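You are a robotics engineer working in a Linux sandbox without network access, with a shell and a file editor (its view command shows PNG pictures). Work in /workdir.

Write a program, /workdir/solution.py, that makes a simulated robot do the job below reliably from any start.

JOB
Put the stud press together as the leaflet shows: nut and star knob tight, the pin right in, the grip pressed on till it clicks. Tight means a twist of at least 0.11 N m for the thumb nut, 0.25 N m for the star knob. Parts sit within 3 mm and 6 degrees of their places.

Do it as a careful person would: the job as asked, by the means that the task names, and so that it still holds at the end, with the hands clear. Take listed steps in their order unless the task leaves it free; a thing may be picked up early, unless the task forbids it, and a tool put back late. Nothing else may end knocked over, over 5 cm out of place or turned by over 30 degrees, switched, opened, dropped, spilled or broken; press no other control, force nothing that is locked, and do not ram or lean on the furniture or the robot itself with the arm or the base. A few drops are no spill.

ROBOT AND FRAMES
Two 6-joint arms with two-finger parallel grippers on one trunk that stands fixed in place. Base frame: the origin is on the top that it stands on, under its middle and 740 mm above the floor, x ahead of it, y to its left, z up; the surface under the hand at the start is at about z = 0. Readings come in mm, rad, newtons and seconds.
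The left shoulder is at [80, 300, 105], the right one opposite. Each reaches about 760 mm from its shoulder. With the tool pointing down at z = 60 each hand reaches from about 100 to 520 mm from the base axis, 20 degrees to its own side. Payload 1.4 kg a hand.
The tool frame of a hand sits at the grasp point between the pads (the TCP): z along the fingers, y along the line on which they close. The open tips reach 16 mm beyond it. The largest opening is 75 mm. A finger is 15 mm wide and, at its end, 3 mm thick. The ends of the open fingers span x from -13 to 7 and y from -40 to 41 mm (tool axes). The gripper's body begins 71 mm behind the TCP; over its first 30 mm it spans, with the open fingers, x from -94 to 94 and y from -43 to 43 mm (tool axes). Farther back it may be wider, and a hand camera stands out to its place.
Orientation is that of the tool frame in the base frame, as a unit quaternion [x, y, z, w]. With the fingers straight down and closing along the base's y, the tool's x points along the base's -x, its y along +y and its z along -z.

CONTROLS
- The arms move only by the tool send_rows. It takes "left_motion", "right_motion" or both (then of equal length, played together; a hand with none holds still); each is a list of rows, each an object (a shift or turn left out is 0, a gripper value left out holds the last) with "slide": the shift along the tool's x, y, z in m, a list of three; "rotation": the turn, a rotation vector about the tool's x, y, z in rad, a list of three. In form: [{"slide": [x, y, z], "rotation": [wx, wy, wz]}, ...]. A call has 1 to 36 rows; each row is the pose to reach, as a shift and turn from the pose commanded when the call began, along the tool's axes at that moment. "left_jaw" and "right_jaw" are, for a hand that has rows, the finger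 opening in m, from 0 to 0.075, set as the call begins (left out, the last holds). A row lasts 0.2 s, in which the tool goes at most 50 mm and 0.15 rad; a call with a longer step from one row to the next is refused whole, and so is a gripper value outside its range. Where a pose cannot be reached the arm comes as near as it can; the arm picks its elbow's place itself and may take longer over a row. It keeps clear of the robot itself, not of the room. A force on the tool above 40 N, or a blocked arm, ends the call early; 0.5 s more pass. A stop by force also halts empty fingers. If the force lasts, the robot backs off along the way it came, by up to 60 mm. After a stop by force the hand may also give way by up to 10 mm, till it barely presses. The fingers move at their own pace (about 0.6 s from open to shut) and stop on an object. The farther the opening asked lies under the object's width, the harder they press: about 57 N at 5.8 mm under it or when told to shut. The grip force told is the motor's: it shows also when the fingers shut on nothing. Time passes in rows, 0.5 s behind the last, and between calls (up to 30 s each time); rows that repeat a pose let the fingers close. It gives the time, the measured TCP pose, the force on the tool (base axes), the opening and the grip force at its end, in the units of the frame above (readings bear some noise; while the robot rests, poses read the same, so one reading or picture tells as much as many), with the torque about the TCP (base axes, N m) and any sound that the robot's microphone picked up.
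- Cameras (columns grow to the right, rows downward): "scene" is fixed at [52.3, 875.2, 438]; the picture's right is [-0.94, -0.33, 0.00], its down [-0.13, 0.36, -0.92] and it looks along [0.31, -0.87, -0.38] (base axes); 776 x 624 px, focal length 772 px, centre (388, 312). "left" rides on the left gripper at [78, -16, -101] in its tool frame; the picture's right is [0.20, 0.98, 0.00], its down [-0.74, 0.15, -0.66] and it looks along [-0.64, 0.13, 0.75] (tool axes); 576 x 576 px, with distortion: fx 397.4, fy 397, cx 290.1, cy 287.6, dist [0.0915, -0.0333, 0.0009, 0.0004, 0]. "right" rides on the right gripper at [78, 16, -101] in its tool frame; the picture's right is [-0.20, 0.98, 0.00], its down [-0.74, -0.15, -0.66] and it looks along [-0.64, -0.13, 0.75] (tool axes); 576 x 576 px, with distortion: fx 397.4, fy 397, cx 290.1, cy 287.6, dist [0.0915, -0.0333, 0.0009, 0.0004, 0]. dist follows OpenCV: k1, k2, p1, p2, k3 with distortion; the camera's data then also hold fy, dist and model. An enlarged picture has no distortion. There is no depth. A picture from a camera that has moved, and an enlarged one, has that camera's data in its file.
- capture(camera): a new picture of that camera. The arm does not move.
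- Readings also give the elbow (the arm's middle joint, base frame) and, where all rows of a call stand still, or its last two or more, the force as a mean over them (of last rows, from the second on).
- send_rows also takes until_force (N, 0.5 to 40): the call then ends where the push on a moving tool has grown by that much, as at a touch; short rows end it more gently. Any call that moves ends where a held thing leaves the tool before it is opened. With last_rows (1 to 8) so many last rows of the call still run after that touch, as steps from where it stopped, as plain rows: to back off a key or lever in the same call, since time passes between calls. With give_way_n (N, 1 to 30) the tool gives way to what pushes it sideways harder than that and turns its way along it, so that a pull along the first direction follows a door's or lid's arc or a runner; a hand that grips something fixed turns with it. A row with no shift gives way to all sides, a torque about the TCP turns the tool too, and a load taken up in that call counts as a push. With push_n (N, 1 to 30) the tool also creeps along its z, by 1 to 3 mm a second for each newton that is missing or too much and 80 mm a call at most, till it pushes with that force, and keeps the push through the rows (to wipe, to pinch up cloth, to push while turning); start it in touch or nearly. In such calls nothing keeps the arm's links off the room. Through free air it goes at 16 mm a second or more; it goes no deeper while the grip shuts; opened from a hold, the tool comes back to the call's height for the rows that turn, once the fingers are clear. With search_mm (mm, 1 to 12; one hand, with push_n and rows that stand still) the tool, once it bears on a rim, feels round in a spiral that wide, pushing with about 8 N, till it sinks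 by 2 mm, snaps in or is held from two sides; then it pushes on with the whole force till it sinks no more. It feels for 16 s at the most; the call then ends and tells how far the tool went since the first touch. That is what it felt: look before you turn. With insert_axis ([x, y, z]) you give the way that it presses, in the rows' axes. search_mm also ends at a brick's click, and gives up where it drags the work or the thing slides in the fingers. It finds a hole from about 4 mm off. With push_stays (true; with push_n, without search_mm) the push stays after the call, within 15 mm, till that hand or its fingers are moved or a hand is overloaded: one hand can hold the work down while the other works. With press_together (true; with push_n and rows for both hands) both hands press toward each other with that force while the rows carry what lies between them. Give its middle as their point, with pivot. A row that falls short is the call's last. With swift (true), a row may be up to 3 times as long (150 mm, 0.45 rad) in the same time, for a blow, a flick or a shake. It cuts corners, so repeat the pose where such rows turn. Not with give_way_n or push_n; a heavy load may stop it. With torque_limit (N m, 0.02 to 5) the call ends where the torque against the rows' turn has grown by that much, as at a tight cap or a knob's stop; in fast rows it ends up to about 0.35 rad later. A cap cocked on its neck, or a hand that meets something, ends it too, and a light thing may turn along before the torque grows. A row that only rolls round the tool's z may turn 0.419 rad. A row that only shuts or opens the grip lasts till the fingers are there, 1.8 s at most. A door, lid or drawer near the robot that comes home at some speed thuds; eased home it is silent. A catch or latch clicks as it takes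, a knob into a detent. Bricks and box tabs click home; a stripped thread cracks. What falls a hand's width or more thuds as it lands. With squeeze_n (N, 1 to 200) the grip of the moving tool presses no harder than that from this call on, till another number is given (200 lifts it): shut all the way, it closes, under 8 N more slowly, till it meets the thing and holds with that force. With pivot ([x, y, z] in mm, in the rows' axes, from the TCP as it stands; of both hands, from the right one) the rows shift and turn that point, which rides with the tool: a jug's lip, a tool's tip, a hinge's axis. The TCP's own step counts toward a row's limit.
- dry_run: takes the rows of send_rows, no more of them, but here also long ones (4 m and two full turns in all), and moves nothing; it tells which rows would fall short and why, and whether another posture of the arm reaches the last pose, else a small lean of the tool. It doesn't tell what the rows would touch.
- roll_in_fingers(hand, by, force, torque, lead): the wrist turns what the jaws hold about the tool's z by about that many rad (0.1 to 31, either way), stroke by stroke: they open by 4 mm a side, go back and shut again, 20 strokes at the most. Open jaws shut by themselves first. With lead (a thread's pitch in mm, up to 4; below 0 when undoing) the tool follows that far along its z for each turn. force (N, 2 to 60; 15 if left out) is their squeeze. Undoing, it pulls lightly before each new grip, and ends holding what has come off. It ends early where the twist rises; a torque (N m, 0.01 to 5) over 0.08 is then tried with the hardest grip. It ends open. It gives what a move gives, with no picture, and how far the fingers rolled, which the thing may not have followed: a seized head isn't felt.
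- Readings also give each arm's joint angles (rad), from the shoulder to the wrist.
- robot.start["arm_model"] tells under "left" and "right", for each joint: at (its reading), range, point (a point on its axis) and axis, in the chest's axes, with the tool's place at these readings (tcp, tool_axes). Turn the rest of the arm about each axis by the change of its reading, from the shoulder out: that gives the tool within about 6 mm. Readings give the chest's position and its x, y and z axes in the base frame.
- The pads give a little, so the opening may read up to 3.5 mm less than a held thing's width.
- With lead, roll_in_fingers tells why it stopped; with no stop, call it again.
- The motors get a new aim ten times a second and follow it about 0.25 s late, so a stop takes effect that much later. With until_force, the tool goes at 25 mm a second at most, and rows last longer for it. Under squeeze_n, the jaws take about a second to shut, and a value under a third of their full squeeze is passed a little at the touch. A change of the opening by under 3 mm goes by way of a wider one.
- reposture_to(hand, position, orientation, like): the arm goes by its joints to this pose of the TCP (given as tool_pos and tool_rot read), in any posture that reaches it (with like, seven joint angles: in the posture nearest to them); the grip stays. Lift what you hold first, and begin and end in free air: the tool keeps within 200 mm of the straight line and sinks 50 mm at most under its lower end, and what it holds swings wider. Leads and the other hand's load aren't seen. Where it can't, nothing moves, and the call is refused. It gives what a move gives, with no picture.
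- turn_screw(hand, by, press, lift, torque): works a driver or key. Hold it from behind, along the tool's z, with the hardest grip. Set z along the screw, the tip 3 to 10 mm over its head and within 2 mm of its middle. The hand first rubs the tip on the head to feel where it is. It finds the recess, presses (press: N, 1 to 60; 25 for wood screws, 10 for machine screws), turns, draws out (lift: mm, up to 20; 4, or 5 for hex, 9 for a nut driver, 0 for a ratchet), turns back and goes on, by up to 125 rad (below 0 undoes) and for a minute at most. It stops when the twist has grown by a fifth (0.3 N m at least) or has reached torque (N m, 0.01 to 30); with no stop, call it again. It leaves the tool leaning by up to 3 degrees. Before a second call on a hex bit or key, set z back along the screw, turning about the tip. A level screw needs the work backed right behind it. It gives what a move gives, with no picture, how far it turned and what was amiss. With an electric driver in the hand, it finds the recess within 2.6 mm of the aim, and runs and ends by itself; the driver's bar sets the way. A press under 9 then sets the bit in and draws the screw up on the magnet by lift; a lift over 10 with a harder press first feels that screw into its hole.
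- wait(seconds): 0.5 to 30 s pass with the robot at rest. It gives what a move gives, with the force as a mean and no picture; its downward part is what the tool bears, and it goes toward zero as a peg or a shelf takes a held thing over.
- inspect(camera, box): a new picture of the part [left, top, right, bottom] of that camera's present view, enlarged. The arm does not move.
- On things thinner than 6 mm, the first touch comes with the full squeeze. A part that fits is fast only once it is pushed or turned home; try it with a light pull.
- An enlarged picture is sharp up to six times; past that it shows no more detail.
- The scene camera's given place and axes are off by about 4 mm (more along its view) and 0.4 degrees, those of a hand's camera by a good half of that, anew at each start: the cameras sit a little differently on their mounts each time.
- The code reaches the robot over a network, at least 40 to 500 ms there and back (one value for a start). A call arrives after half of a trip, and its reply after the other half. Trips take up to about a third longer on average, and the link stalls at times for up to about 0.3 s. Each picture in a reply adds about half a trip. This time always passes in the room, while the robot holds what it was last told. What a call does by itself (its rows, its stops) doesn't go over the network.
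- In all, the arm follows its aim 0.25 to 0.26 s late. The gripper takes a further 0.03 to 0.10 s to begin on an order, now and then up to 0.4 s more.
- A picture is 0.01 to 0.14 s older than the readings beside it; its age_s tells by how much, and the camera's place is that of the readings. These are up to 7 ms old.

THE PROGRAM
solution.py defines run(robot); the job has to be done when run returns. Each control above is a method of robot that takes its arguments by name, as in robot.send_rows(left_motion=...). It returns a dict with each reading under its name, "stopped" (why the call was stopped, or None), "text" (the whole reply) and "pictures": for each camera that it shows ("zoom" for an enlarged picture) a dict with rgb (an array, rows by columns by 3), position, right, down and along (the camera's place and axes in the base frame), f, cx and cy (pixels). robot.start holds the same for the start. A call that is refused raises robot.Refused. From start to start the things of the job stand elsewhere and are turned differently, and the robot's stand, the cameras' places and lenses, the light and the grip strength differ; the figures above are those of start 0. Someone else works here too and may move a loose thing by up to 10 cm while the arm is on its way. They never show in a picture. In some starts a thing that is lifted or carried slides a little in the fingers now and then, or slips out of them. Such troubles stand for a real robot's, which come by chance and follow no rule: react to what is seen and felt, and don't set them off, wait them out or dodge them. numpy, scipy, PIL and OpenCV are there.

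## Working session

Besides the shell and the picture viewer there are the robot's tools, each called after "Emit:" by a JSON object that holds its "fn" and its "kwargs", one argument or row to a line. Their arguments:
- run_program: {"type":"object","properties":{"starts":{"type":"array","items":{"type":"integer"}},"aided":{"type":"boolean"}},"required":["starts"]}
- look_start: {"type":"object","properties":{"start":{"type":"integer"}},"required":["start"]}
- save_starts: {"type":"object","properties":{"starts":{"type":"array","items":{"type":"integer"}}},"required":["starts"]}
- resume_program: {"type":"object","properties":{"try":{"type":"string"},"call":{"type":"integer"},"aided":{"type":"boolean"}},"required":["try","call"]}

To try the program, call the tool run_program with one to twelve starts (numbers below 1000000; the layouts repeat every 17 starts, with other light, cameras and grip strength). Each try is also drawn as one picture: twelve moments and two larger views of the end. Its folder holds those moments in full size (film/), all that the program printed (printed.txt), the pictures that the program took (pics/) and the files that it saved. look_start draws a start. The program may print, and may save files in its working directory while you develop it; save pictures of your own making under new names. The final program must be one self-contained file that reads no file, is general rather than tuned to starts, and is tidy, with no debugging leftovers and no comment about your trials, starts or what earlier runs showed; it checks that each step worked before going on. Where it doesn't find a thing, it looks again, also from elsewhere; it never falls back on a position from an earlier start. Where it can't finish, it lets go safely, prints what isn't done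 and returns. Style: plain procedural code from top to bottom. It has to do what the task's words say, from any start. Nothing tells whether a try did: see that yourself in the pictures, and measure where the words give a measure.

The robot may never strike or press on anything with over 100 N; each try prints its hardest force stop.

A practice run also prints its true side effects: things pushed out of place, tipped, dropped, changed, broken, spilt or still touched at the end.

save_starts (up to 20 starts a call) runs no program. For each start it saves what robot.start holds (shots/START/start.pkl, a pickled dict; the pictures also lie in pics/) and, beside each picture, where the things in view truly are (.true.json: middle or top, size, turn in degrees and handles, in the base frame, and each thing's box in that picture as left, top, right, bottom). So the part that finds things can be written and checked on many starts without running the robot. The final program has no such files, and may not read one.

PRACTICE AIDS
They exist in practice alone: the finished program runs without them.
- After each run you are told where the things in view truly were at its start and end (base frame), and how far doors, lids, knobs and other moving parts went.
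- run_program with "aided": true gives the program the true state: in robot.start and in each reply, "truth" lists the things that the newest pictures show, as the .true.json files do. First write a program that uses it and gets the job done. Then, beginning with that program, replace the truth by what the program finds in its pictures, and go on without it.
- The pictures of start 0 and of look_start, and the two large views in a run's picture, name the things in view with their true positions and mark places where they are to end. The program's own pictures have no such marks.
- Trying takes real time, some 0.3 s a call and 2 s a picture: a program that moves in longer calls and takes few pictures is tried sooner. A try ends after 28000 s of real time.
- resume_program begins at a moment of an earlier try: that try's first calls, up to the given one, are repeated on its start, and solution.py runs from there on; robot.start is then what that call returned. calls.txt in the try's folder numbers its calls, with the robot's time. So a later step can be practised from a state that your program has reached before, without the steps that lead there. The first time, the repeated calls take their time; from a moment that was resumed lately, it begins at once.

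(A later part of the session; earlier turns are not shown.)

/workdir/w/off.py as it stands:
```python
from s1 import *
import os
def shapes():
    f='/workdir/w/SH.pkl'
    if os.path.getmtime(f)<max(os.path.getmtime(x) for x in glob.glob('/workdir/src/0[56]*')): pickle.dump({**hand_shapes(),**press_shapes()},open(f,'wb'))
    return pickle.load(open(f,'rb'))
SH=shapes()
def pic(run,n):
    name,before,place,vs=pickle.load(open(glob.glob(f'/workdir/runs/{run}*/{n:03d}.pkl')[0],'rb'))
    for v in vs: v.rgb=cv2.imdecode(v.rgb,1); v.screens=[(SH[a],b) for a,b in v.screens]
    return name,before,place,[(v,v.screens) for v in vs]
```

```bash
cd /workdir && cat build.py && ls runs | tail -30; cat w/b6.py
```

```text
"""python build.py [dev|final] [extra files...]: joins src/*.py into solution.py (and w/lib.py for offline use)."""
import glob,sys,re
mode=sys.argv[1] if len(sys.argv)>1 else 'lib'
text='\n\n'.join(open(f).read() for f in sorted(glob.glob('/workdir/src/*.py')))
dev=text+'\n\n'+open('/workdir/w/devlog.py').read()
open('/workdir/w/lib.py','w').write(dev)
if mode=='dev':
    open('/workdir/solution.py','w').write(dev+''.join('\n\n'+open(f).read() for f in sys.argv[2:]))
if mode=='final':
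    open('/workdir/solution.py','w').write(''.join(l.replace('#FINAL ','') for l in text.splitlines(True) if '#DEV' not in l))
017_start19
017_start20
017_start21
017_start24
017_start25
017_start27
017_start29
017_start30
017_start31
017_start33
017_start35
017_start40
018_start0
019_start38
019_start39
019_start42
019_start44
019_start45
019_start47
019_start48
019_start52
020_start51
020_start53
020_start54
020_start55
020_start57
020_start58
020_start59
020_start60
021_start57
from off import *
import re
cell,out,theirs=pickle.load(open('/workdir/runs/018_start0/dry.pkl','rb'))
names=sum([[n]*len(cell.shapes[n].balls) for n in('finger','thumb','palm','camera')],[])+['link%d'%k for k in range(10)]
for f in sys.argv[1:]:
    for blk in open(f'/workdir/runs/{f}/replies.txt').read().split('\n# '):
        m=re.search(r'(left|right) hand out of reach.*?\(row \d+: ([^;]*);',blk)
        if not m: continue
        h=m[1]; g=lambda k:eval(re.search(h+k+': (.*)',blk)[1]); a=cell.arms[h]
        T=told_tool({h+'_tool_pos':g('_tool_pos'),h+'_tool_rot':g('_tool_rot')},h); q=unchain(inverse(a.foot)@T)
        b=arm_balls(cell,a,q[None],g('_finger_gap'))[0]; P=true_chain(a,q)[1]
        print(f,h,m[2][-12:],q/DEG,'tcp',T[:3,3],'z',T[:3,2],'cam',(T@a.mount)[:3,3].round())
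        d=norm(b[:,:2])-b[:,3]; print('   mast',names[d.argmin()],d.min().round(),b[d.argmin()].round(),end='')
        d=norm(b[:,:3]-np.c_[np.tile(a.foot[:2,3],(len(b),1)),np.clip(b[:,2],0,105)])-b[:,3]; print('   foot',names[d.argmin()],d.min().round(),b[d.argmin()].round(),end='')
        u=unit(P[1]-P[0]); w=b[:,:3]-P[0]; d=norm(w-np.clip(w@u,0,264)[:,None]*u)-b[:,3]; d[-10:-3]=999; print('   upper',names[d.argmin()],d.min().round())
```

```bash
cd /workdir && cat src/01* src/02* src/03*
```

```text
"""Puts the stud press together.

The arms first calibrate themselves against the bench's pattern. Every part is then found by fitting its
shape to the hand cameras' pictures, picked up, measured again in the fingers, fitted and checked.
Lengths are in mm, angles in rad, poses are 4 x 4 matrices.
"""
from types import SimpleNamespace as Record

import cv2
import numpy as np
from scipy import ndimage
from scipy.linalg import block_diag
from scipy.spatial import ConvexHull, cKDTree
from scipy.spatial.distance import cdist
from scipy.spatial.transform import Rotation

HANDS = ("left", "right")
OTHER = {"left": "right", "right": "left"}
SIDE = {"left": 1.0, "right": -1.0}
X, Y, Z = np.eye(3)
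DEG = np.pi / 180
RANDOM = np.random.default_rng(0)


class Trouble(Exception):
    """Something did not go as planned; the step is then begun anew."""


# ---------------------------------------------------------------- geometry

def norm(v):
    return np.sqrt(np.sum(np.square(v), axis=-1))


def unit(v):
    return np.asarray(v, float) / np.maximum(norm(v), 1e-12)[..., None]


def rot(vector):
    """Rotation matrices from rotation vectors."""
    return Rotation.from_rotvec(np.reshape(vector, (-1, 3))).as_matrix().reshape(*np.shape(vector), 3)


def rotvec(matrix):
    return Rotation.from_matrix(matrix[..., :3, :3]).as_rotvec()


def pose(place=(0, 0, 0), axes=np.eye(3)):
    place, axes = np.asarray(place, float), np.asarray(axes, float)
    result = np.zeros(np.broadcast_shapes(place.shape[:-1], axes.shape[:-2]) + (4, 4))
    result[..., :3, :3], result[..., :3, 3], result[..., 3, 3] = axes, place, 1
    return result


def turn(axis, angle):
    """Poses that turn about an axis through the origin."""
    return pose(axes=rot(np.multiply.outer(angle, axis)))


def inverse(frame):
    axes = np.swapaxes(frame[..., :3, :3], -1, -2)
    return pose(-(axes @ frame[..., :3, 3:])[..., 0], axes)


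def apply(frame, points):
    """Points of a frame (or of many frames) in its parent's axes."""
    points = np.asarray(points, float)
    if points.ndim == 1:
        return frame[..., :3, :3] @ points + frame[..., :3, 3]
    return points @ np.swapaxes(frame[..., :3, :3], -1, -2) + frame[..., None, :3, 3]


def shifted(frame, shift):
    return pose(shift) @ frame


def nudged(frame, step):
    """The frame shifted by step[:3] and turned about its own origin by step[3:], in its parent's axes."""
    return pose(frame[..., :3, 3] + step[..., :3], rot(step[..., 3:]) @ frame[..., :3, :3])


def difference(goal, frame):
    """The step that nudges the frame to the goal."""
    return np.concatenate([(goal - frame)[..., :3, 3], rotvec(goal @ inverse(frame))], axis=-1)


def angle_between(a, b):
    return np.arccos(np.clip(np.sum(unit(a) * unit(b), axis=-1), -1, 1))
# ---------------------------------------------------------------- the arms' geometry

SHOULDER_OUT, SHOULDER_UP, UPPER_ARM, FOREARM, WRIST_LINK = 20.0, 105.0, 264.0, 252.3, 74.1
WRIST_TO_TCP = np.array([44.05, 0.0, 166.2])
JOINT_LOW = np.array([-2.4, -1.536, 0.12, -1.295, -1.45, -2.059])
JOINT_HIGH = np.array([2.4, 2.059, 2.814, 1.776, 1.45, 2.059])
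PARK = np.array([0, -0.7, 1.66, 1.54, 0, 0])
PLAY = np.array([0.11, 0.06, 0.1, 0.11, 0.09, 0.0]) * DEG
STIFFNESS = np.array([75, 75, 75, 9.7, 10, 9.7])

# An arm's errors: shift and turn of its foot, joint offsets, shift and turn of its camera, sag per N m.
FOOT, OFFSETS, MOUNT, SAG = slice(0, 6), slice(6, 12), slice(12, 18), slice(18, 22)
ERROR_USUAL = np.r_[0, 0, 0, 0, -1.0, np.zeros(13), 0.05, 0.07, 0.23, 0.87] * DEG
ERROR_SPREAD = np.r_[10, 10, 3, np.array([0.3, 0.5, 0.5, 0.3, 1, 1, 3, 3, 3]) * DEG,
                     3.0, 1.5, 3.5, np.array([0.2, 0.2, 0.2, 0.015, 0.02, 0.05, 0.1]) * DEG]


def chain(joints):
    """Tool pose and the points shoulder, elbow, wrist, wrist centre, in the frame of the arm's foot."""
    joints = np.asarray(joints, float)
    pitch = np.cumsum(joints[..., 1:4], axis=-1)
    links = np.array([UPPER_ARM, FOREARM, WRIST_LINK])
    zero = np.zeros(joints.shape[:-1] + (1,))
    out = SHOULDER_OUT + np.concatenate([zero, np.cumsum(links * np.sin(pitch), axis=-1)], axis=-1)
    up = SHOULDER_UP + np.concatenate([zero, np.cumsum(links * np.cos(pitch), axis=-1)], axis=-1)
    points = np.stack([out * np.cos(joints[..., :1]), out * np.sin(joints[..., :1]), up], axis=-1)
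    axes = (rot(joints[..., :1] * Z) @ rot(pitch[..., 2:] * Y)
            @ rot(joints[..., 4:5] * X) @ rot(joints[..., 5:] * Z))
    return pose(points[..., 3, :] + axes @ WRIST_TO_TCP, axes), points


def wrapped(angle):
    return (angle + np.pi) % (2 * np.pi) - np.pi


def unchain(tool):
    """Joint angles for tool poses in the frame of the arm's foot; out of reach, the elbow comes out straight."""
    axes = tool[..., :3, :3]
    centre = tool[..., :3, 3] - axes @ WRIST_TO_TCP
    turret = np.arctan2(centre[..., 1], centre[..., 0])
    local = rot(-turret[..., None] * Z) @ axes
    pitch = np.arctan2(local[..., 0, 2], local[..., 2, 2])
    sway = -np.arcsin(np.clip(local[..., 1, 2], -1, 1))
    roll = np.arctan2(local[..., 1, 0], local[..., 1, 1])
    out = np.hypot(centre[..., 0], centre[..., 1]) - SHOULDER_OUT - WRIST_LINK * np.sin(pitch)
    up = centre[..., 2] - SHOULDER_UP - WRIST_LINK * np.cos(pitch)
    elbow = np.arccos(np.clip((out ** 2 + up ** 2 - UPPER_ARM ** 2 - FOREARM ** 2) / (2 * UPPER_ARM * FOREARM), -1, 1))
    shoulder = np.arctan2(out, up) - np.arctan2(FOREARM * np.sin(elbow), UPPER_ARM + FOREARM * np.cos(elbow))
    return np.stack([turret, shoulder, elbow, wrapped(pitch - shoulder - elbow), sway, roll], axis=-1)


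def joint_errors(errors, joints):
    """How far the joints truly stand from their readings: their offsets, and play and sag under the arm's weight."""
    upright = np.array(joints, float)
    upright[..., 0] = 0
    tool, points = chain(upright)
    hand = apply(tool, [-44.0, 0.0, -100.0])
    shoulder, elbow, wrist, centre = np.moveaxis(points[..., 0], -1, 0)
    at_wrist = 0.8 * (centre - wrist) + 0.7 * (hand[..., 0] - wrist)
    at_elbow = at_wrist + 2.0 * (wrist - elbow)
    at_shoulder = at_elbow + 3.2 * (elbow - shoulder)
    sideways = -0.7 * hand[..., 1] * np.cos(upright[..., 1:4].sum(axis=-1))
    result = np.zeros_like(upright) + errors[OFFSETS]
    load = 9.8e-3 * np.stack([at_shoulder, at_elbow, at_wrist, sideways], axis=-1)
    result[..., 1:5] += errors[SAG] * load + PLAY[1:5] * np.tanh(load / [0.6, 0.3, 0.05, 0.05])
    return result


def true_chain(arm, joints, errors=None):
    """Where the tool and the arm's joints truly are at these joint readings."""
    errors = arm.errors if errors is None else errors
    foot = nudged(arm.foot, errors[FOOT])
    tool, points = chain(joints + joint_errors(errors, joints))
    return foot @ tool, apply(foot, points)


def joints_for(arm, tool):
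    """The joint readings at which the tool truly has these poses."""
    joints = unchain(inverse(nudged(arm.foot, arm.errors[FOOT])) @ tool)
    return joints - joint_errors(arm.errors, joints - joint_errors(arm.errors, joints))


def joint_room(joints):
    """How far the joint nearest to one of its ends is from it."""
    return np.minimum(joints - JOINT_LOW, JOINT_HIGH - joints).min(axis=-1)


def yielding(joints, point, force):
    """How far the soft joints trail their command while the hand exerts a force at a point of the tool's frame."""
    places = apply(chain(joints[..., None, :] + 1e-3 * np.eye(7, 6, -1))[0], point)
    return (places[..., 1:, :] - places[..., :1, :]) @ force / STIFFNESS


def droop(joints, weight):
    """How far the tool hangs under its command with a load. From some 50 mm on, the robot takes the arm for blocked."""
    return norm((chain(joints + yielding(joints, 10 * Z, weight * Z))[0] - chain(joints)[0])[..., :3, 3])


def camera_pose(arm, joints, errors=None):
    errors = arm.errors if errors is None else errors
    return true_chain(arm, joints, errors)[0] @ nudged(arm.mount, errors[MOUNT])


def told_tool(reply, hand):
    return pose(reply[hand + "_tool_pos"], Rotation.from_quat(reply[hand + "_tool_rot"]).as_matrix())


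def told_camera(picture):
    axes = np.array([picture["right"], picture["down"], picture["along"]]).T
    return pose(picture["position"], Rotation.from_matrix(axes).as_matrix())


def new_arm(start, hand):
    """An arm: aim is the pose that it was last told, meant the joint readings that this was to bring about."""
    foot = pose(np.r_[start["arm_model"][hand]["point"][0][:2], 0])
    joints = unchain(inverse(foot) @ told_tool(start, hand))
    mount = inverse(told_tool(start, hand)) @ told_camera(start["pictures"][hand])
    return Record(name=hand, foot=foot, mount=mount, errors=ERROR_USUAL.copy(), joints=joints, motors=joints,
                  aim=told_tool(start, hand), meant=joints, trim=np.zeros(6), bias=np.zeros(6), run_up=None,
                  tool=None, force=np.zeros(3), torque=np.zeros(3), gap=75.0,
                  holds=None, grasp=None, width=0.0, stays=False, booked=[], reserved=[], came=[PARK],
                  balked=np.zeros((0, 6)))


def note_joints(arm, joints):
    arm.joints, arm.tool = joints, true_chain(arm, joints)[0]
    if arm.holds:
        arm.holds.pose = arm.tool @ arm.grasp


def take_readings(cell, reply):
    """Notes what a reply tells of both arms. The turret trails its motor by its play."""
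    for arm in cell.arms.values():
        arm.motors = unchain(inverse(arm.foot) @ told_tool(reply, arm.name))
        turret, *rest = arm.motors + arm.bias
        note_joints(arm, np.r_[np.clip(arm.joints[0], turret - PLAY[0], turret + PLAY[0]), rest])
        arm.force = np.array(reply.get(arm.name + "_mean force", reply[arm.name + "_ft_force"]))
        arm.torque = np.array(reply[arm.name + "_torque"])
        arm.gap = reply[arm.name + "_finger_gap"]
        arm.squeeze = reply[arm.name + "_grip_force"]  #DEV
    return reply
# ---------------------------------------------------------------- moving

RUN_UP = np.array([0.6, 1.0, 1.0, 0.8, 0.7, 0.7]) * DEG


def told_pose(arm, joints):
    """The tool pose that the robot reads, and is to be told, at these joint readings."""
    return arm.foot @ chain(joints)[0]


def load_lead(arm, joints):
    """How far the command has to lead for the soft joints to bear what the hand holds."""
    return yielding(joints, apply(arm.grasp, arm.holds.shape.middle), arm.holds.weight * Z) if arm.holds else 0


def send(cell, arm, aims, jaw=None, **options):
    """Rows through these told poses, in as many calls as it takes. Tells whether a torque limit ended them.

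    Any other stop is trouble, and so is a lost part.
    """
    if jaw is not None:
        options[arm.name + "_jaw"] = float(np.clip(jaw, 0, 75)) / 1000
    for first in range(0, len(aims), 36):
        steps = inverse(arm.aim) @ np.array(aims[first:first + 36])
        rows = [{"slide": (step[:3, 3] / 1000).tolist(), "rotation": rotvec(step).tolist()} for step in steps]
        reply = take_readings(cell, cell.robot.send_rows(**{arm.name + "_motion": rows}, **options))
        arm.aim = last = np.array(aims[first + len(rows) - 1])
        heard = reply["text"].partition("heard:")[2].partition("\n")[0]
        cell.clicked = "snap" in heard or "click" in heard or cell.clicked and "pop" not in heard
        if reply["stopped"] or "out of reach" in reply["text"]:
            log('STOP', arm.name, reply["stopped"], arm.force, reply["text"][-200:] if not reply["stopped"] else '')  #DEV
            arm.aim, arm.meant = told_pose(arm, arm.motors + load_lead(arm, arm.motors)), arm.joints
        record(arm)  #DEV
        for each in cell.arms.values():
            if each.holds and each.gap < 0.1 * each.width:
                lost, each.holds, each.stays = each.holds, None, False
                lost.pose, lost.fitted = None, False
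                raise Trouble(f"the {lost.name} slipped out of the fingers")
        if reply["stopped"] and "torque_limit" in options and norm(arm.force) < 20:
            return "left the tool" not in reply["stopped"]
        if reply["stopped"] or "leant on" in reply["text"] or norm((arm.aim - last)[:3, 3]) > 10:
            arm.trim = np.zeros(6)
            if "would meet" in reply["text"]:
                arm.balked = np.r_[arm.balked, [arm.joints]]
            raise Trouble(f"the {arm.name} arm fell short: {reply['stopped'] or 'it can go no farther'}")
    return False


def line(start, goal, pace):
    """Poses along the straight way, so many mm a row at the most."""
    step = difference(goal, start)
    count = int(max(norm(step[:3]) / pace, norm(step[3:]) / min(0.12, pace / 60))) + 1
    return nudged(start, np.outer(np.arange(1, count + 1) / count, step))


def trace(cell, arm, joints, push=np.zeros(3), **options):
    """Goes through these joint readings, a row each, bearing the load and pushing with it or with the fingertips."""
    lead = arm.trim + yielding(joints, arm.grasp[:3, 3] if arm.holds else 12 * Z, push) + load_lead(arm, joints)
    aims, arm.meant = told_pose(arm, np.clip(joints + lead, JOINT_LOW, JOINT_HIGH)), joints[-1]
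    arm.joints = [arm.joints, *joints[abs(joints[:, 0] - joints[-1, 0]) > 0.45 * DEG]][-1]
    return send(cell, arm, [*line(arm.aim, aims[0], 6.0), *aims[1:], aims[-1], aims[-1]], **options)


def recentre(arm):
    """In free air an empty hand's command lies where the tool is read to be; mends the bookkeeping where it has drifted."""
    off = difference(told_pose(arm, arm.motors), arm.aim)
    share = np.repeat([1 if norm(off[:3]) > 4 else 0.2, 1 if norm(off[3:]) > 1.5 * DEG else 0.15], 3)
    arm.aim = nudged(arm.aim, off * share)


def swing(cell, arm, goal, **options):
    """Takes all joints to these readings together, starting and ending gently."""
    joints, arm.trim = np.linspace(arm.joints, goal, 400), np.zeros(6)
    way = told_pose(arm, joints)
    strides, pace = inverse(way[:-1]) @ way[1:], 25.0 if arm.holds else 38.0
    effort = np.r_[0, np.cumsum(np.maximum(norm(strides[:, :3, 3]) / pace, norm(rotvec(strides)) / 0.12))]
    count = int(effort[-1]) + 3
    speed = np.minimum(1, np.minimum(np.arange(1, count + 1), np.arange(count, 0, -1)) / 3)
    marks = np.searchsorted(effort, np.cumsum(speed)[:-1] / speed.sum() * effort[-1])
    trace(cell, arm, joints[[*marks, -1, -1]], **options)
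    if not arm.holds and norm(arm.force) < 6:
        recentre(arm)


def slide(cell, arm, goal, pace=6.0, **options):
    """Goes straight to a true tool pose."""
    trace(cell, arm, joints_for(arm, line(true_chain(arm, arm.meant)[0], goal, pace)), **options)


def run_up(arm, goal, way):
    """Rows of joint offsets that come in along the way with every joint in motion, so that friction and play repeat."""
    here = joints_for(arm, goal)
    rate = joints_for(arm, shifted(goal, way)) - here
    extra = np.sign(rate) * np.maximum(RUN_UP - abs(10 * rate), 0)
    dip = max(((goal - true_chain(arm, here + extra)[0]) @ arm.grasp)[:3, 3] @ way, 0)
    far = rate * (10 + dip)
    return np.array([far, far, far + extra, far + extra, *np.outer([10, 7.5, 5, 2.5, 0], rate)])


def settle(cell, arm, goal, within, tries=4):
    """Goes to a true tool pose in free air, and takes out what the soft joints leave at the TCP or a held part's tip."""
    tip = arm.grasp if arm.holds else np.eye(4)
    for _ in range(tries):
        slide(cell, arm, goal)
        miss = difference(goal @ tip, arm.tool @ tip)
        log('    settle', miss[:3], miss[3:] / DEG)  #DEV
        if norm(miss[:3]) < within and norm(miss[3:]) < (0.5 + within) * DEG:
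            break
        correct(arm, goal, 0.8)


def correct(arm, goal, share):
    """Lets the command lead by a share of what the tool misses a pose by. Friction alone never calls for much."""
    arm.trim = arm.trim + share * (joints_for(arm, goal) - arm.joints)
    if np.any(abs(arm.trim) > [0.04, 0.05, 0.05, 0.12, 0.12, 0.12]):
        arm.trim = np.zeros(6)
        raise Trouble(f"something is in the {arm.name} hand's way")


def jaws(cell, arm, opening, squeeze=200.0):
    """Sets the fingers and waits till they are there."""
    send(cell, arm, [arm.aim] * (6 if opening == 0 else 3), opening, squeeze_n=float(squeeze))


def let_go(cell, arm, gap):
    """Takes the strain off the hand and opens the fingers."""
    arm.holds, arm.stays, arm.trim = None, False, np.zeros(6)
    trace(cell, arm, arm.motors[None])
    jaws(cell, arm, gap)
```

```bash
cd /workdir && cat src/11* src/12*
```

```text
# ---------------------------------------------------------------- the steps, and choosing grasps for them

def new_step(title, host, seat, way, depth, hands=HANDS, caught=2.5, short=0.0, push=6.0, twist=0.0, pitch=0.0):
    """A part's place on its host and the way out of it.

    Along that way it first meets the press at depth, counts as caught from there on, and is let go so far short.
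    Then come the hardest push and, for a thread, the twist to tighten it with and its pitch.
    """
    return Record(**locals())


STEPS = {
    "die": new_step("the lower die in the base", "base", pose([BORE_X, 0, BED - 10]), Z, 10),
    "guide": new_step("the edge guide on its stud", "base", pose([STUD_X, 0, BED]), Z, 13, caught=1.3),
    "nut": new_step("the thumb nut tight", "base", pose([STUD_X, 0, BED + 4]), Z, 9,
                    caught=7.0, push=3, twist=0.2, pitch=1.0),
    "head": new_step("the head on the column", "base", pose([0, 0, SHOULDER]), Z, 38.5, push=9),
    "knob": new_step("the star knob tight", "base", pose([0, 0, SHOULDER + HEAD_HEIGHT]), Z, 10,
                     caught=8.2, push=3, twist=0.35, pitch=1.25),
    "spring": new_step("the spring over the bore", "head", pose([BORE_X, 0, HEAD_HEIGHT]), Z, 0),
    "ram": new_step("the ram through the spring", "head", pose([BORE_X, 0, HEAD_HEIGHT - 74]), Z, 100),
    "lever": new_step("the lever in its fork", "head", pose([PIVOT_X, 0, PIVOT_Z]) @ turn(Y, -11.5 * DEG), Z, 24,
                      ["right"], caught=4.0, push=1.5),
    "pin": new_step("the pin right in", "head", pose([PIVOT_X, 17.5, PIVOT_Z]) @ turn(X, np.pi / 2), -Y, 30,
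                    ["left"], caught=9.0, short=5.0, push=13),
    "grip": new_step("the grip clicked on", "lever", pose([COLLAR, 0, 0]) @ turn(Y, np.pi / 2), X, 41.7,
                     caught=18.0, push=30),
}
HOVER, BACK = 18.0, 36.0
SPARE, LEAVE = 14.0, 8.0
REGRASP_COST = 3.0


def seat_of(cell, thing):
    """A part's place and the way out of it, in the base frame."""
    step = STEPS[thing.name]
    host = cell.things[step.host].pose
    return host @ step.seat @ thing.spin, host[:3, :3] @ step.way


def off_seat(cell, thing):
    """How far a part is out of its place along the way, how far beside that line, and by what angle it is askew."""
    seat, way = seat_of(cell, thing)
    miss = difference(thing.pose, seat)
    askew = norm(miss[3:]) if len(thing.turns) == 1 else angle_between(thing.pose[:3, 2], seat[:3, 2])
    return miss[:3] @ way, norm(np.cross(miss[:3], way)), askew


def on_press(cell, thing):
    """Whether a part is in its place or on its way into it."""
    if not thing.handled or not cell.things[STEPS[thing.name].host].fitted:
        return False
    out, beside, askew = off_seat(cell, thing)
    return -20 < out < STEPS[thing.name].depth + 5 and beside < 10 and askew < 0.5


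def lift_for(cell, thing):
    """The shift that frees a lying part of the press, its holder or its neighbours."""
    if on_press(cell, thing):
        return seat_of(cell, thing)[1] * (STEPS[thing.name].depth + HOVER - off_seat(cell, thing)[0])
    low, block = apply(thing.pose, thing.shape.corners)[:, 2].min(), cell.things["block"].pose
    by_block = block is not None and norm((block - thing.pose)[:2, 3]) < 90
    return Z * (max(52 - low, 25) if by_block else 30)


def handling_costs(cell, arm, space, tools, gaps, lead, weight=0.0):
    """What it costs to take or leave a part with each of these tool poses; infinite where it can't be done.

    The open hand comes and goes along its own axis, the shut one along the lead.
    """
    flat, gaps = tools.reshape(-1, 4, 4), np.broadcast_to(gaps, tools.shape[:-2]).ravel()
    costs, left = np.full(len(flat), np.inf), np.flatnonzero(apply(flat, box((-94, 8), (-43, 43), [-70]))[..., 2].min(axis=1) > 8)
    room, free = np.full(len(flat), np.inf), np.full(len(flat), np.inf)
    stages = [flat, flat @ pose(-BACK * Z), shifted(flat, lead)]
    for stage in stages:
        joints = joints_for(arm, stage[left])
        room[left] = np.minimum(room[left], joint_room(joints))
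        left = left[(room[left] > 0.025) & (droop(joints, weight) < MOST_DROOP)]
    for stage, extra in zip(stages, (0, 2, 1)):
        for first in range(0, len(left), 300):
            rows = left[first:first + 300]
            free[rows] = np.minimum(free[rows], clearance(cell, space, arm, joints_for(arm, stage[rows]), gaps[rows]) - extra)
        left = left[free[left] > -1.5]
    costs[left] = np.interp(free[left], [-1.5, 0.5, 6], [6, 1.4, 0]) + np.interp(room[left], [0.025, 0.07, 0.25], [5, 1.1, 0])
    return costs.reshape(tools.shape[:-2])


def seat_options(cell, arm, thing, grasps):
    """For each grasp and each way that the part may be turned in its place: the cost of fitting it, and the tool pose.

    The fingers had best point along the way in, and the camera should look past the part.
    """
    step, (seat, way) = STEPS[thing.name], seat_of(cell, thing)
    turns = turn(Z, np.arange(0, 360, 15) * DEG) if step.twist else thing.turns
    tools = seat @ turns @ inverse(grasps.poses)[:, None]
    costs = np.full(tools.shape[:2], np.inf)
    if arm.name in step.hands:
        space = surroundings(cell, arm, [thing.name], True, cell.arms[OTHER[arm.name]].reserved)
        costs = handling_costs(cell, arm, space, shifted(tools, way * step.short), grasps.widths[:, None] + LEAVE,
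                               way * (step.depth + HOVER - step.short), thing.weight)
    if step.twist:
        sums = np.cumsum([np.roll(costs, k, axis=1) for k in range(9)], axis=0)
        costs = np.min([sums[k] / (k + 1) + 8 / k - 1 for k in range(2, 9)], axis=0)
    costs += np.interp(angle_between((tools @ arm.mount)[..., :3, 3] - apply(seat, thing.shape.middle), way), [0.2, 0.45], [3, 0])
    return costs + grasps.costs[:, None] + (1.5 if step.twist else 0.8) * angle_between(tools[..., :3, 2], -way) ** 2, tools


def lying_options(cell, arm, thing, grasps, places, lead):
    """For each lying pose and grasp: the cost of taking or leaving the part, turned in the best way, and the tool pose."""
    turns, closing = thing.turns, grasps.poses[0, 1]
    if len(turns) == ROUND:
        places = places @ turn(Z, np.arctan2(places[:, 2, 1], places[:, 2, 0]) - np.arctan2(closing[1], closing[0]))
        turns = turns[::2] if len(places) * len(grasps.costs) > 500 else turns
    tools = places[:, None, None] @ turns @ inverse(grasps.poses)[:, None]
    level = abs(tools[..., 2, 1]) < 0.55
    gaps, costs = np.broadcast_to(grasps.widths[:, None] + SPARE, level.shape), np.full(level.shape, np.inf)
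    space = surroundings(cell, arm, [thing.name], alone=True)
    costs[level] = handling_costs(cell, arm, space, tools[level], gaps[level], lead, thing.weight)
    costs += 6 * tools[..., 2, 1] ** 2 + 0.3 * angle_between(tools[..., :3, 2], -Z) ** 2 + 0.5 * grasps.costs[:, None]
    best = costs.argmin(axis=2)
    return costs.min(axis=2), tools[*np.indices(best.shape), best]


def steady(shape, rest):
    """Whether a shape that is set down in this pose is safe from toppling."""
    corners = apply(rest, shape.corners)
    return apply(rest, shape.middle)[2] < 4.5 * norm(corners[corners[:, 2] < 0.3, :2]).max()


def free_places(cell, thing, count):
    """Poses in which the part could be put down on an empty stretch of the bench."""
    others = [apply(other.pose, other.shape.skin) for other in standing_things(cell, [thing.name])]
    taken = cKDTree(np.concatenate([cell.clutter, *others])[:, :2])
    now = thing.pose[2, :3] if len(thing.turns) == 1 else thing.pose[2, 2] * Z
    odds = np.array([3.0 if rest[2, 2] > 0.99 or rest[2, :3] @ now > 0.95 else 1.0 for rest in thing.rests])
    odds, places = odds * [steady(thing.shape, rest) for rest in thing.rests], []
    for k in RANDOM.choice(len(odds), count, p=odds / odds.sum()):
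        spots = RANDOM.uniform([170, -400], [480, 400], (40, 2))
        room = np.minimum(taken.query(spots)[0] - thing.shape.radius, 65)
        best = np.argmax(room - 0.06 * abs(spots[:, 1]))
        if room[best] > 15:
            places.append(pose([*spots[best], 0]) @ turn(Z, RANDOM.uniform(0, 2 * np.pi)) @ thing.rests[k])
    return np.array(places).reshape(-1, 4, 4)


def side_by_side(cell, giver, thing, given):
    """The cost of passing a part from each of the given grasps to each grasp of the other hand, and the latter turned best."""
    def balls(arm, grasps, gaps):
        return np.concatenate([placed_balls(frames, shape.balls[::2]) for shape, frames in hand_pieces(cell, arm, inverse(grasps), gaps)], axis=-2)

    taken = thing.grasps.poses[:, None] @ thing.turns[::6 if len(thing.turns) == ROUND else 1]
    theirs, room = balls(cell.arms[OTHER[giver.name]], taken, thing.grasps.widths[:, None] + LEAVE), []
    for own in balls(giver, given.poses, given.widths + 0.5 * LEAVE):
        away, nearest = cKDTree(own[:, :3]).query(theirs[..., :3], distance_upper_bound=70)
        room.append((away - np.r_[own[:, 3], 0][nearest] - theirs[..., 3]).min(axis=-1))
    costs = np.interp(np.max(room, axis=2), [3, 6, 13], [4, 2, 0], left=np.inf)
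    return costs + REGRASP_COST, taken[np.arange(len(taken)), np.argmax(room[0], axis=1)]


def make_plan(cell, thing, count):
    """For each hand and grasp, the cost of getting the part from there to its place.

    On the way it may be put down in so many trial places and, if it is long or these are many, be handed over.
    """
    grasps, places = thing.grasps, free_places(cell, thing, count)
    values = {arm.name: seat_options(cell, arm, thing, grasps)[0].min(axis=1) for arm in cell.arms.values()}
    lying = {arm.name: lying_options(cell, arm, thing, grasps, places, 30 * Z)[0]
             + (np.inf if arm.holds and arm.holds is not thing else 0) for arm in cell.arms.values()}
    passing = (thing.shape.radius > 85 or count > 50) and all(arm.holds is thing or not arm.holds for arm in cell.arms.values())
    if passing and thing.pairs is None:
        thing.pairs = side_by_side(cell, cell.arms["left"], thing, grasps)[0]
    for _ in range(4):
        onward = REGRASP_COST + np.minimum(*[(lying[hand] + values[hand]).min(axis=1) for hand in HANDS])
        for hand in HANDS:
            values[hand] = np.minimum(values[hand], (lying[hand] + onward[:, None]).min(axis=0, initial=np.inf))
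            if passing:
                passed = (thing.pairs if hand == "left" else thing.pairs.T) + values[OTHER[hand]]
                values[hand] = np.minimum(values[hand], passed.min(axis=1) + grasps.costs)
    return Record(values=values, places=places, onward=onward, passing=passing)


def meeting_pose(cell, giver, grasp, width):
    """A pose of the held part, high in the air, at which the other hand can take it with this grasp; or None."""
    taker, count = cell.arms[OTHER[giver.name]], 6000
    places = pose(RANDOM.uniform([220, -200, 150], [450, 200, 380], (count, 3)), Rotation.random(count, RANDOM).as_matrix())
    places = places @ pose(-giver.holds.shape.middle)
    stages, room = pose(np.outer([0, -BACK], Z)), np.full(count, np.inf)
    for arm, held in ((giver, giver.grasp), (taker, grasp)):
        for stage in stages:
            joints = joints_for(arm, places @ inverse(held) @ stage)
            room = np.minimum(room, joint_room(joints) * (droop(joints, giver.holds.weight) < MOST_DROOP))
            places, room = places[room > 0.1], room[room > 0.1]
    spaces = [surroundings(cell, arm, [giver.holds.name], alone=True) for arm in (giver, taker)]
    for place in places[np.argsort(-room)][:60]:
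        giving, taking = joints_for(giver, place @ inverse(giver.grasp) @ stages), joints_for(taker, place @ inverse(grasp) @ stages)
        between = new_space(np.zeros((1, 3)), arm_balls(cell, giver, giving, giver.width + LEAVE).reshape(-1, 4), cell.walls)
        if (clearance(cell, spaces[0], giver, giving, 75.0, load_of(giver)).min() > 21
                and clearance(cell, spaces[1], taker, taking, 75.0).min() > 21
                and clearance(cell, between, taker, taking, width + LEAVE).min() > 1.5):
            return place
    return None
# ---------------------------------------------------------------- taking, passing on and putting down


def measure_grasp(cell, arm, views):
    """Finds how the part lies in the fingers; it may have slid or swung between the pads."""
    thing, axes = arm.holds, arm.tool[:3, :3]
    sights = sights_of(cell, thing, views)
    shifts, swings = ([2, 1, 2], [0.3, 4, 0.3]) if len(views) > 1 else ([1, 0.1, 1], [0.05, 3, 0.05])
    swings = axes * swings * DEG
    spread = np.block([[axes * shifts, np.cross(swings.T, (thing.pose - arm.tool)[:3, 3]).T], [np.zeros((3, 3)), swings]])
    match, place = refit(thing, sights, spread)
    log('  grasp', thing.name, len(views), 'match', match, difference(inverse(arm.tool) @ place, arm.grasp) / [1, 1, 1, DEG, DEG, DEG], 'gap', arm.gap)  #DEV
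    show(cell, 'grasp', sights, thing, place)  #DEV
    if match > 0.25:
        arm.grasp, thing.pose = inverse(arm.tool) @ place, place


def take_hold(cell, arm, thing, grasp, width):
    """From in front of a part: makes sure that it is still there, goes in and shuts the fingers on it."""
    giver = cell.arms[OTHER[arm.name]]
    settle(cell, arm, thing.pose @ inverse(grasp) @ pose(-BACK * Z), 1.5)
    views = [look(cell, each, outline_of(thing)) for each in (arm, giver) if each is arm or each.holds is thing]
    sights = sights_of(cell, thing, views)
    place = fit_shape(thing.shape, thing.pose, sights, loose(2, 1) if len(views) > 1 else loose(2, 1, 0.02, 0.01))
    match, length = edge_match(thing.shape, place, sights)
    log('  hover', thing.name, arm.name, 'match', match, length, difference(place, thing.pose) / [1, 1, 1, DEG, DEG, DEG])  #DEV
    show(cell, 'hover', sights, thing, place)  #DEV
    if match < 0.3 and length > 15:
        raise Trouble(f"the {thing.name} is no longer where it was")
    settle(cell, arm, place @ inverse(grasp) @ pose(-2 * Z), 1.0, 3)
    slide(cell, arm, place @ inverse(grasp))
    jaws(cell, arm, 0)
    log('  shut', arm.gap, 'of', width, arm.squeeze, difference(arm.tool, place @ inverse(grasp)) / [1, 1, 1, DEG, DEG, DEG])  #DEV
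    if not max(width - 6, 0.1 * width) < arm.gap < width + 3:
        back_off(cell, arm, width + SPARE)
        raise Trouble(f"the fingers missed the {thing.name}")
    arm.holds, arm.grasp, arm.width = thing, grasp, width


def back_off(cell, arm, gap):
    """Lets go and draws the hand back along its axis."""
    let_go(cell, arm, gap)
    slide(cell, arm, arm.tool @ pose(-BACK * Z))
    arm.came.append(arm.meant)


def pick_up(cell, arm, thing, tool, width):
    lift = lift_for(cell, thing)
    park(cell, cell.arms[OTHER[arm.name]])
    travel(cell, arm, joints_for(arm, tool @ pose(-BACK * Z)), width + SPARE)
    thing.checked, thing.handled = False, True
    take_hold(cell, arm, thing, inverse(tool) @ thing.pose, width)
    goal = shifted(arm.tool, lift)
    slide(cell, arm, goal, 3.0)
    arm.came.append(arm.meant)
    settle(cell, arm, goal, 3.0)
    measure_grasp(cell, arm, [look(cell, arm, outline_of(thing))])


def put_down(cell, arm, tool):
    """Sets the held part on the bench, with the hand in about this pose."""
    place = tool @ arm.grasp
    park(cell, cell.arms[OTHER[arm.name]])
    travel(cell, arm, joints_for(arm, shifted(tool, 30 * Z)))
    settle(cell, arm, shifted(tool, 20 * Z), 1.5)
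    measure_grasp(cell, arm, [look(cell, arm, outline_of(arm.holds))])
    settle(cell, arm, shifted(place, 5 * Z) @ inverse(arm.grasp), 1.0)
    slide(cell, arm, shifted(place, -2 * Z) @ inverse(arm.grasp), 1.5)
    thing = arm.holds
    back_off(cell, arm, arm.width + SPARE)
    thing.pose = place


def hand_over(cell, giver, place, grasp, width):
    taker, thing = cell.arms[OTHER[giver.name]], giver.holds
    park(cell, taker)
    travel(cell, giver, joints_for(giver, place @ inverse(giver.grasp)))
    measure_grasp(cell, giver, [look(cell, giver, outline_of(thing))])
    settle(cell, giver, place @ inverse(giver.grasp), 2.0)
    travel(cell, taker, joints_for(taker, thing.pose @ inverse(grasp) @ pose(-BACK * Z)), width + SPARE)
    take_hold(cell, taker, thing, grasp, width)
    taker.came.append(taker.meant)
    back_off(cell, giver, giver.width + LEAVE)
    measure_grasp(cell, taker, [look(cell, arm, outline_of(thing)) for arm in (taker, giver)])


def fingertip_poses(point, way, count):
    """Tool poses that have the shut fingertips at a point, and that point more or less along the way."""
    axes = Rotation.random(count, RANDOM).as_matrix()
    return pose(point, axes[axes[:, :, 2] @ way > 0.4]) @ pose([-1.5, 0, -16])


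def useful_shoves(cell, thing, arms):
    """Level shifts for which a lying part has room and after which it can be picked up, with their costs, best first."""
    others, core = standing_things(cell, [thing.name]), apply(thing.pose, thing.shape.core[:100])
    shoves = rot(np.outer(RANDOM.uniform(0, 2 * np.pi, 90), Z)) @ X * RANDOM.uniform(20, 50 + thing.shape.radius, (90, 1))
    shoves = shoves[[unexplained(others, np.linspace(core, core + shove, 8).reshape(-1, 3), 0.1).mean() > 0.97 for shove in shoves]]
    costs = np.min([lying_options(cell, arm, thing, thing.grasps, shifted(thing.pose, 0.7 * shoves), 30 * Z)[0]
                    for arm in arms], axis=(0, 2)) + 0.03 * norm(shoves)
    return [(costs[k], shoves[k]) for k in np.argsort(costs) if np.isfinite(costs[k])]


def shove_free(cell, thing):
    """Pushes a part that the fingers cannot get round to where they can, with the shut fingertips."""
    arms, best = [arm for arm in cell.arms.values() if not arm.holds], (np.inf,)
    middle, skin = apply(thing.pose, thing.shape.middle), apply(thing.pose, thing.shape.skin)
    spaces = {arm.name: [surroundings(cell, arm, without, alone=True) for without in ([], [thing.name])] for arm in arms}
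    for cost, shove in useful_shoves(cell, thing, arms):
        way = unit(shove)
        behind = ((skin - middle) @ way)[abs((skin - middle) @ np.cross(way, Z)) < 6].min() - 9
        tools = fingertip_poses([*(middle + behind * way)[:2], max(skin[:, 2].min(), 0) + 4.5], -Z, 700)
        for arm in arms if cost < best[0] - 2 else []:
            with_it, without_it = spaces[arm.name]
            costs = (cost + handling_costs(cell, arm, with_it, tools, 0.0, 30 * Z) + tools[:, 2, 2] + 1
                     + handling_costs(cell, arm, without_it, shifted(tools, shove), 0.0, -shove / 2))
            if costs.min() < best[0]:
                best = (costs.min(), arm, tools[costs.argmin()], shove)
    if np.isinf(best[0]):
        raise Trouble(f"the {thing.name} cannot be reached")
    _, arm, tool, shove = best
    log(' shove', thing.name, best[0], arm.name, shove, tool[:3, 2])  #DEV
    park(cell, cell.arms[OTHER[arm.name]])
    travel(cell, arm, joints_for(arm, tool @ pose(-BACK * Z)), 1.0)
    thing.pose, thing.checked, thing.handled = shifted(thing.pose, shove - 5 * unit(shove)), False, True
    settle(cell, arm, tool @ pose(-BACK * Z), 1.5)
    settle(cell, arm, tool, 1.5, 2)
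    slide(cell, arm, shifted(tool, shove), 1.5)
    back_off(cell, arm, 1.0)


def holder_of(cell, thing):
    return next((arm for arm in cell.arms.values() if arm.holds is thing), None)


def present_grasp(arm):
    return Record(poses=arm.grasp[None], widths=np.array([arm.width]), costs=np.zeros(1))


def best_pick(cell, thing, plan):
    """The cheapest way to pick a lying part up: its cost, the move and the move's arguments."""
    options = []
    for arm in cell.arms.values():
        if not arm.holds:
            costs, tools = lying_options(cell, arm, thing, thing.grasps, thing.pose[None], lift_for(cell, thing))
            k = np.argmin(costs[0] + plan.values[arm.name])
            options.append((costs[0, k] + plan.values[arm.name][k], pick_up, (arm, thing, tools[0, k], thing.grasps.widths[k])))
    return min(options, key=lambda option: option[0])


def best_carry(cell, arm, plan, haste):
    """The cheapest thing to do with a held part: its cost, the move (None: fit it) and the move's arguments."""
    thing, held = arm.holds, present_grasp(arm)
    costs, tools = seat_options(cell, arm, thing, held)
    options = [(costs.min() - haste, None, (arm, tools[0, costs.argmin()]))]
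    if len(plan.places):
        costs, tools = lying_options(cell, arm, thing, held, plan.places, 30 * Z)
        k = np.argmin(costs[:, 0] + plan.onward)
        options.append((costs[k, 0] + plan.onward[k], put_down, (arm, tools[k, 0])))
    if plan.passing:
        costs, grasps = side_by_side(cell, arm, thing, held)
        values = costs[0] + plan.values[OTHER[arm.name]]
        for k in np.argsort(values)[:40]:
            grasp, width = grasps[k], thing.grasps.widths[k]
            if values[k] < min(option[0] for option in options) and (place := meeting_pose(cell, arm, grasp, width)) is not None:
                options.append((values[k], hand_over, (arm, place, grasp, width)))
    return min(options, key=lambda option: option[0])


def fetch(cell, thing):
    """Gets a part into a grasp in which it can be fitted. Gives the arm, and the tool's pose with the part in place."""
    plan = make_plan(cell, thing, 0)
    for moves in range(12):
        arm = holder_of(cell, thing)
        if not arm:
            locate(cell, thing)
        for count in (24, 90, None):
            cost, move, arguments = best_carry(cell, arm, plan, 0.7 * moves) if arm else best_pick(cell, thing, plan)
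            if count is None or cost < (np.inf if len(plan.places) > 24 else 16 if len(plan.places) else 11 if plan.passing else 7):
                break
            plan = make_plan(cell, thing, count)
        log(' plan', thing.name, cost, move and move.__name__, arguments[0].name, len(plan.places))  #DEV
        if np.isinf(cost) and np.isinf(list(plan.values.values())).all():
            break
        if np.isinf(cost) and arm:
            set_aside(cell, arm)
        elif np.isinf(cost):
            shove_free(cell, thing)
        elif move is None:
            return arguments
        else:
            move(cell, *arguments)
    raise Trouble(f"no way was found to get the {thing.name} to its place")


def set_aside(cell, arm):
    """Puts what a hand holds on a free place of the bench, on an edge if it cannot be laid flat."""
    for tilt in (0.0, 0.2, 0.6):
        places = free_places(cell, arm.holds, 400)
        places = nudged(places, RANDOM.normal(size=(len(places), 6)) * [0, 0, 0, tilt, tilt, 0])
        places[:, 2, 3] -= apply(places, arm.holds.shape.corners)[..., 2].min(axis=1)
        costs, tools = lying_options(cell, arm, arm.holds, present_grasp(arm), places, 30 * Z)
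        if np.isfinite(costs.min(initial=np.inf)):
            return put_down(cell, arm, tools[costs.argmin(), 0])
    raise Trouble(f"there is no place to put the {arm.holds.name} down")
```

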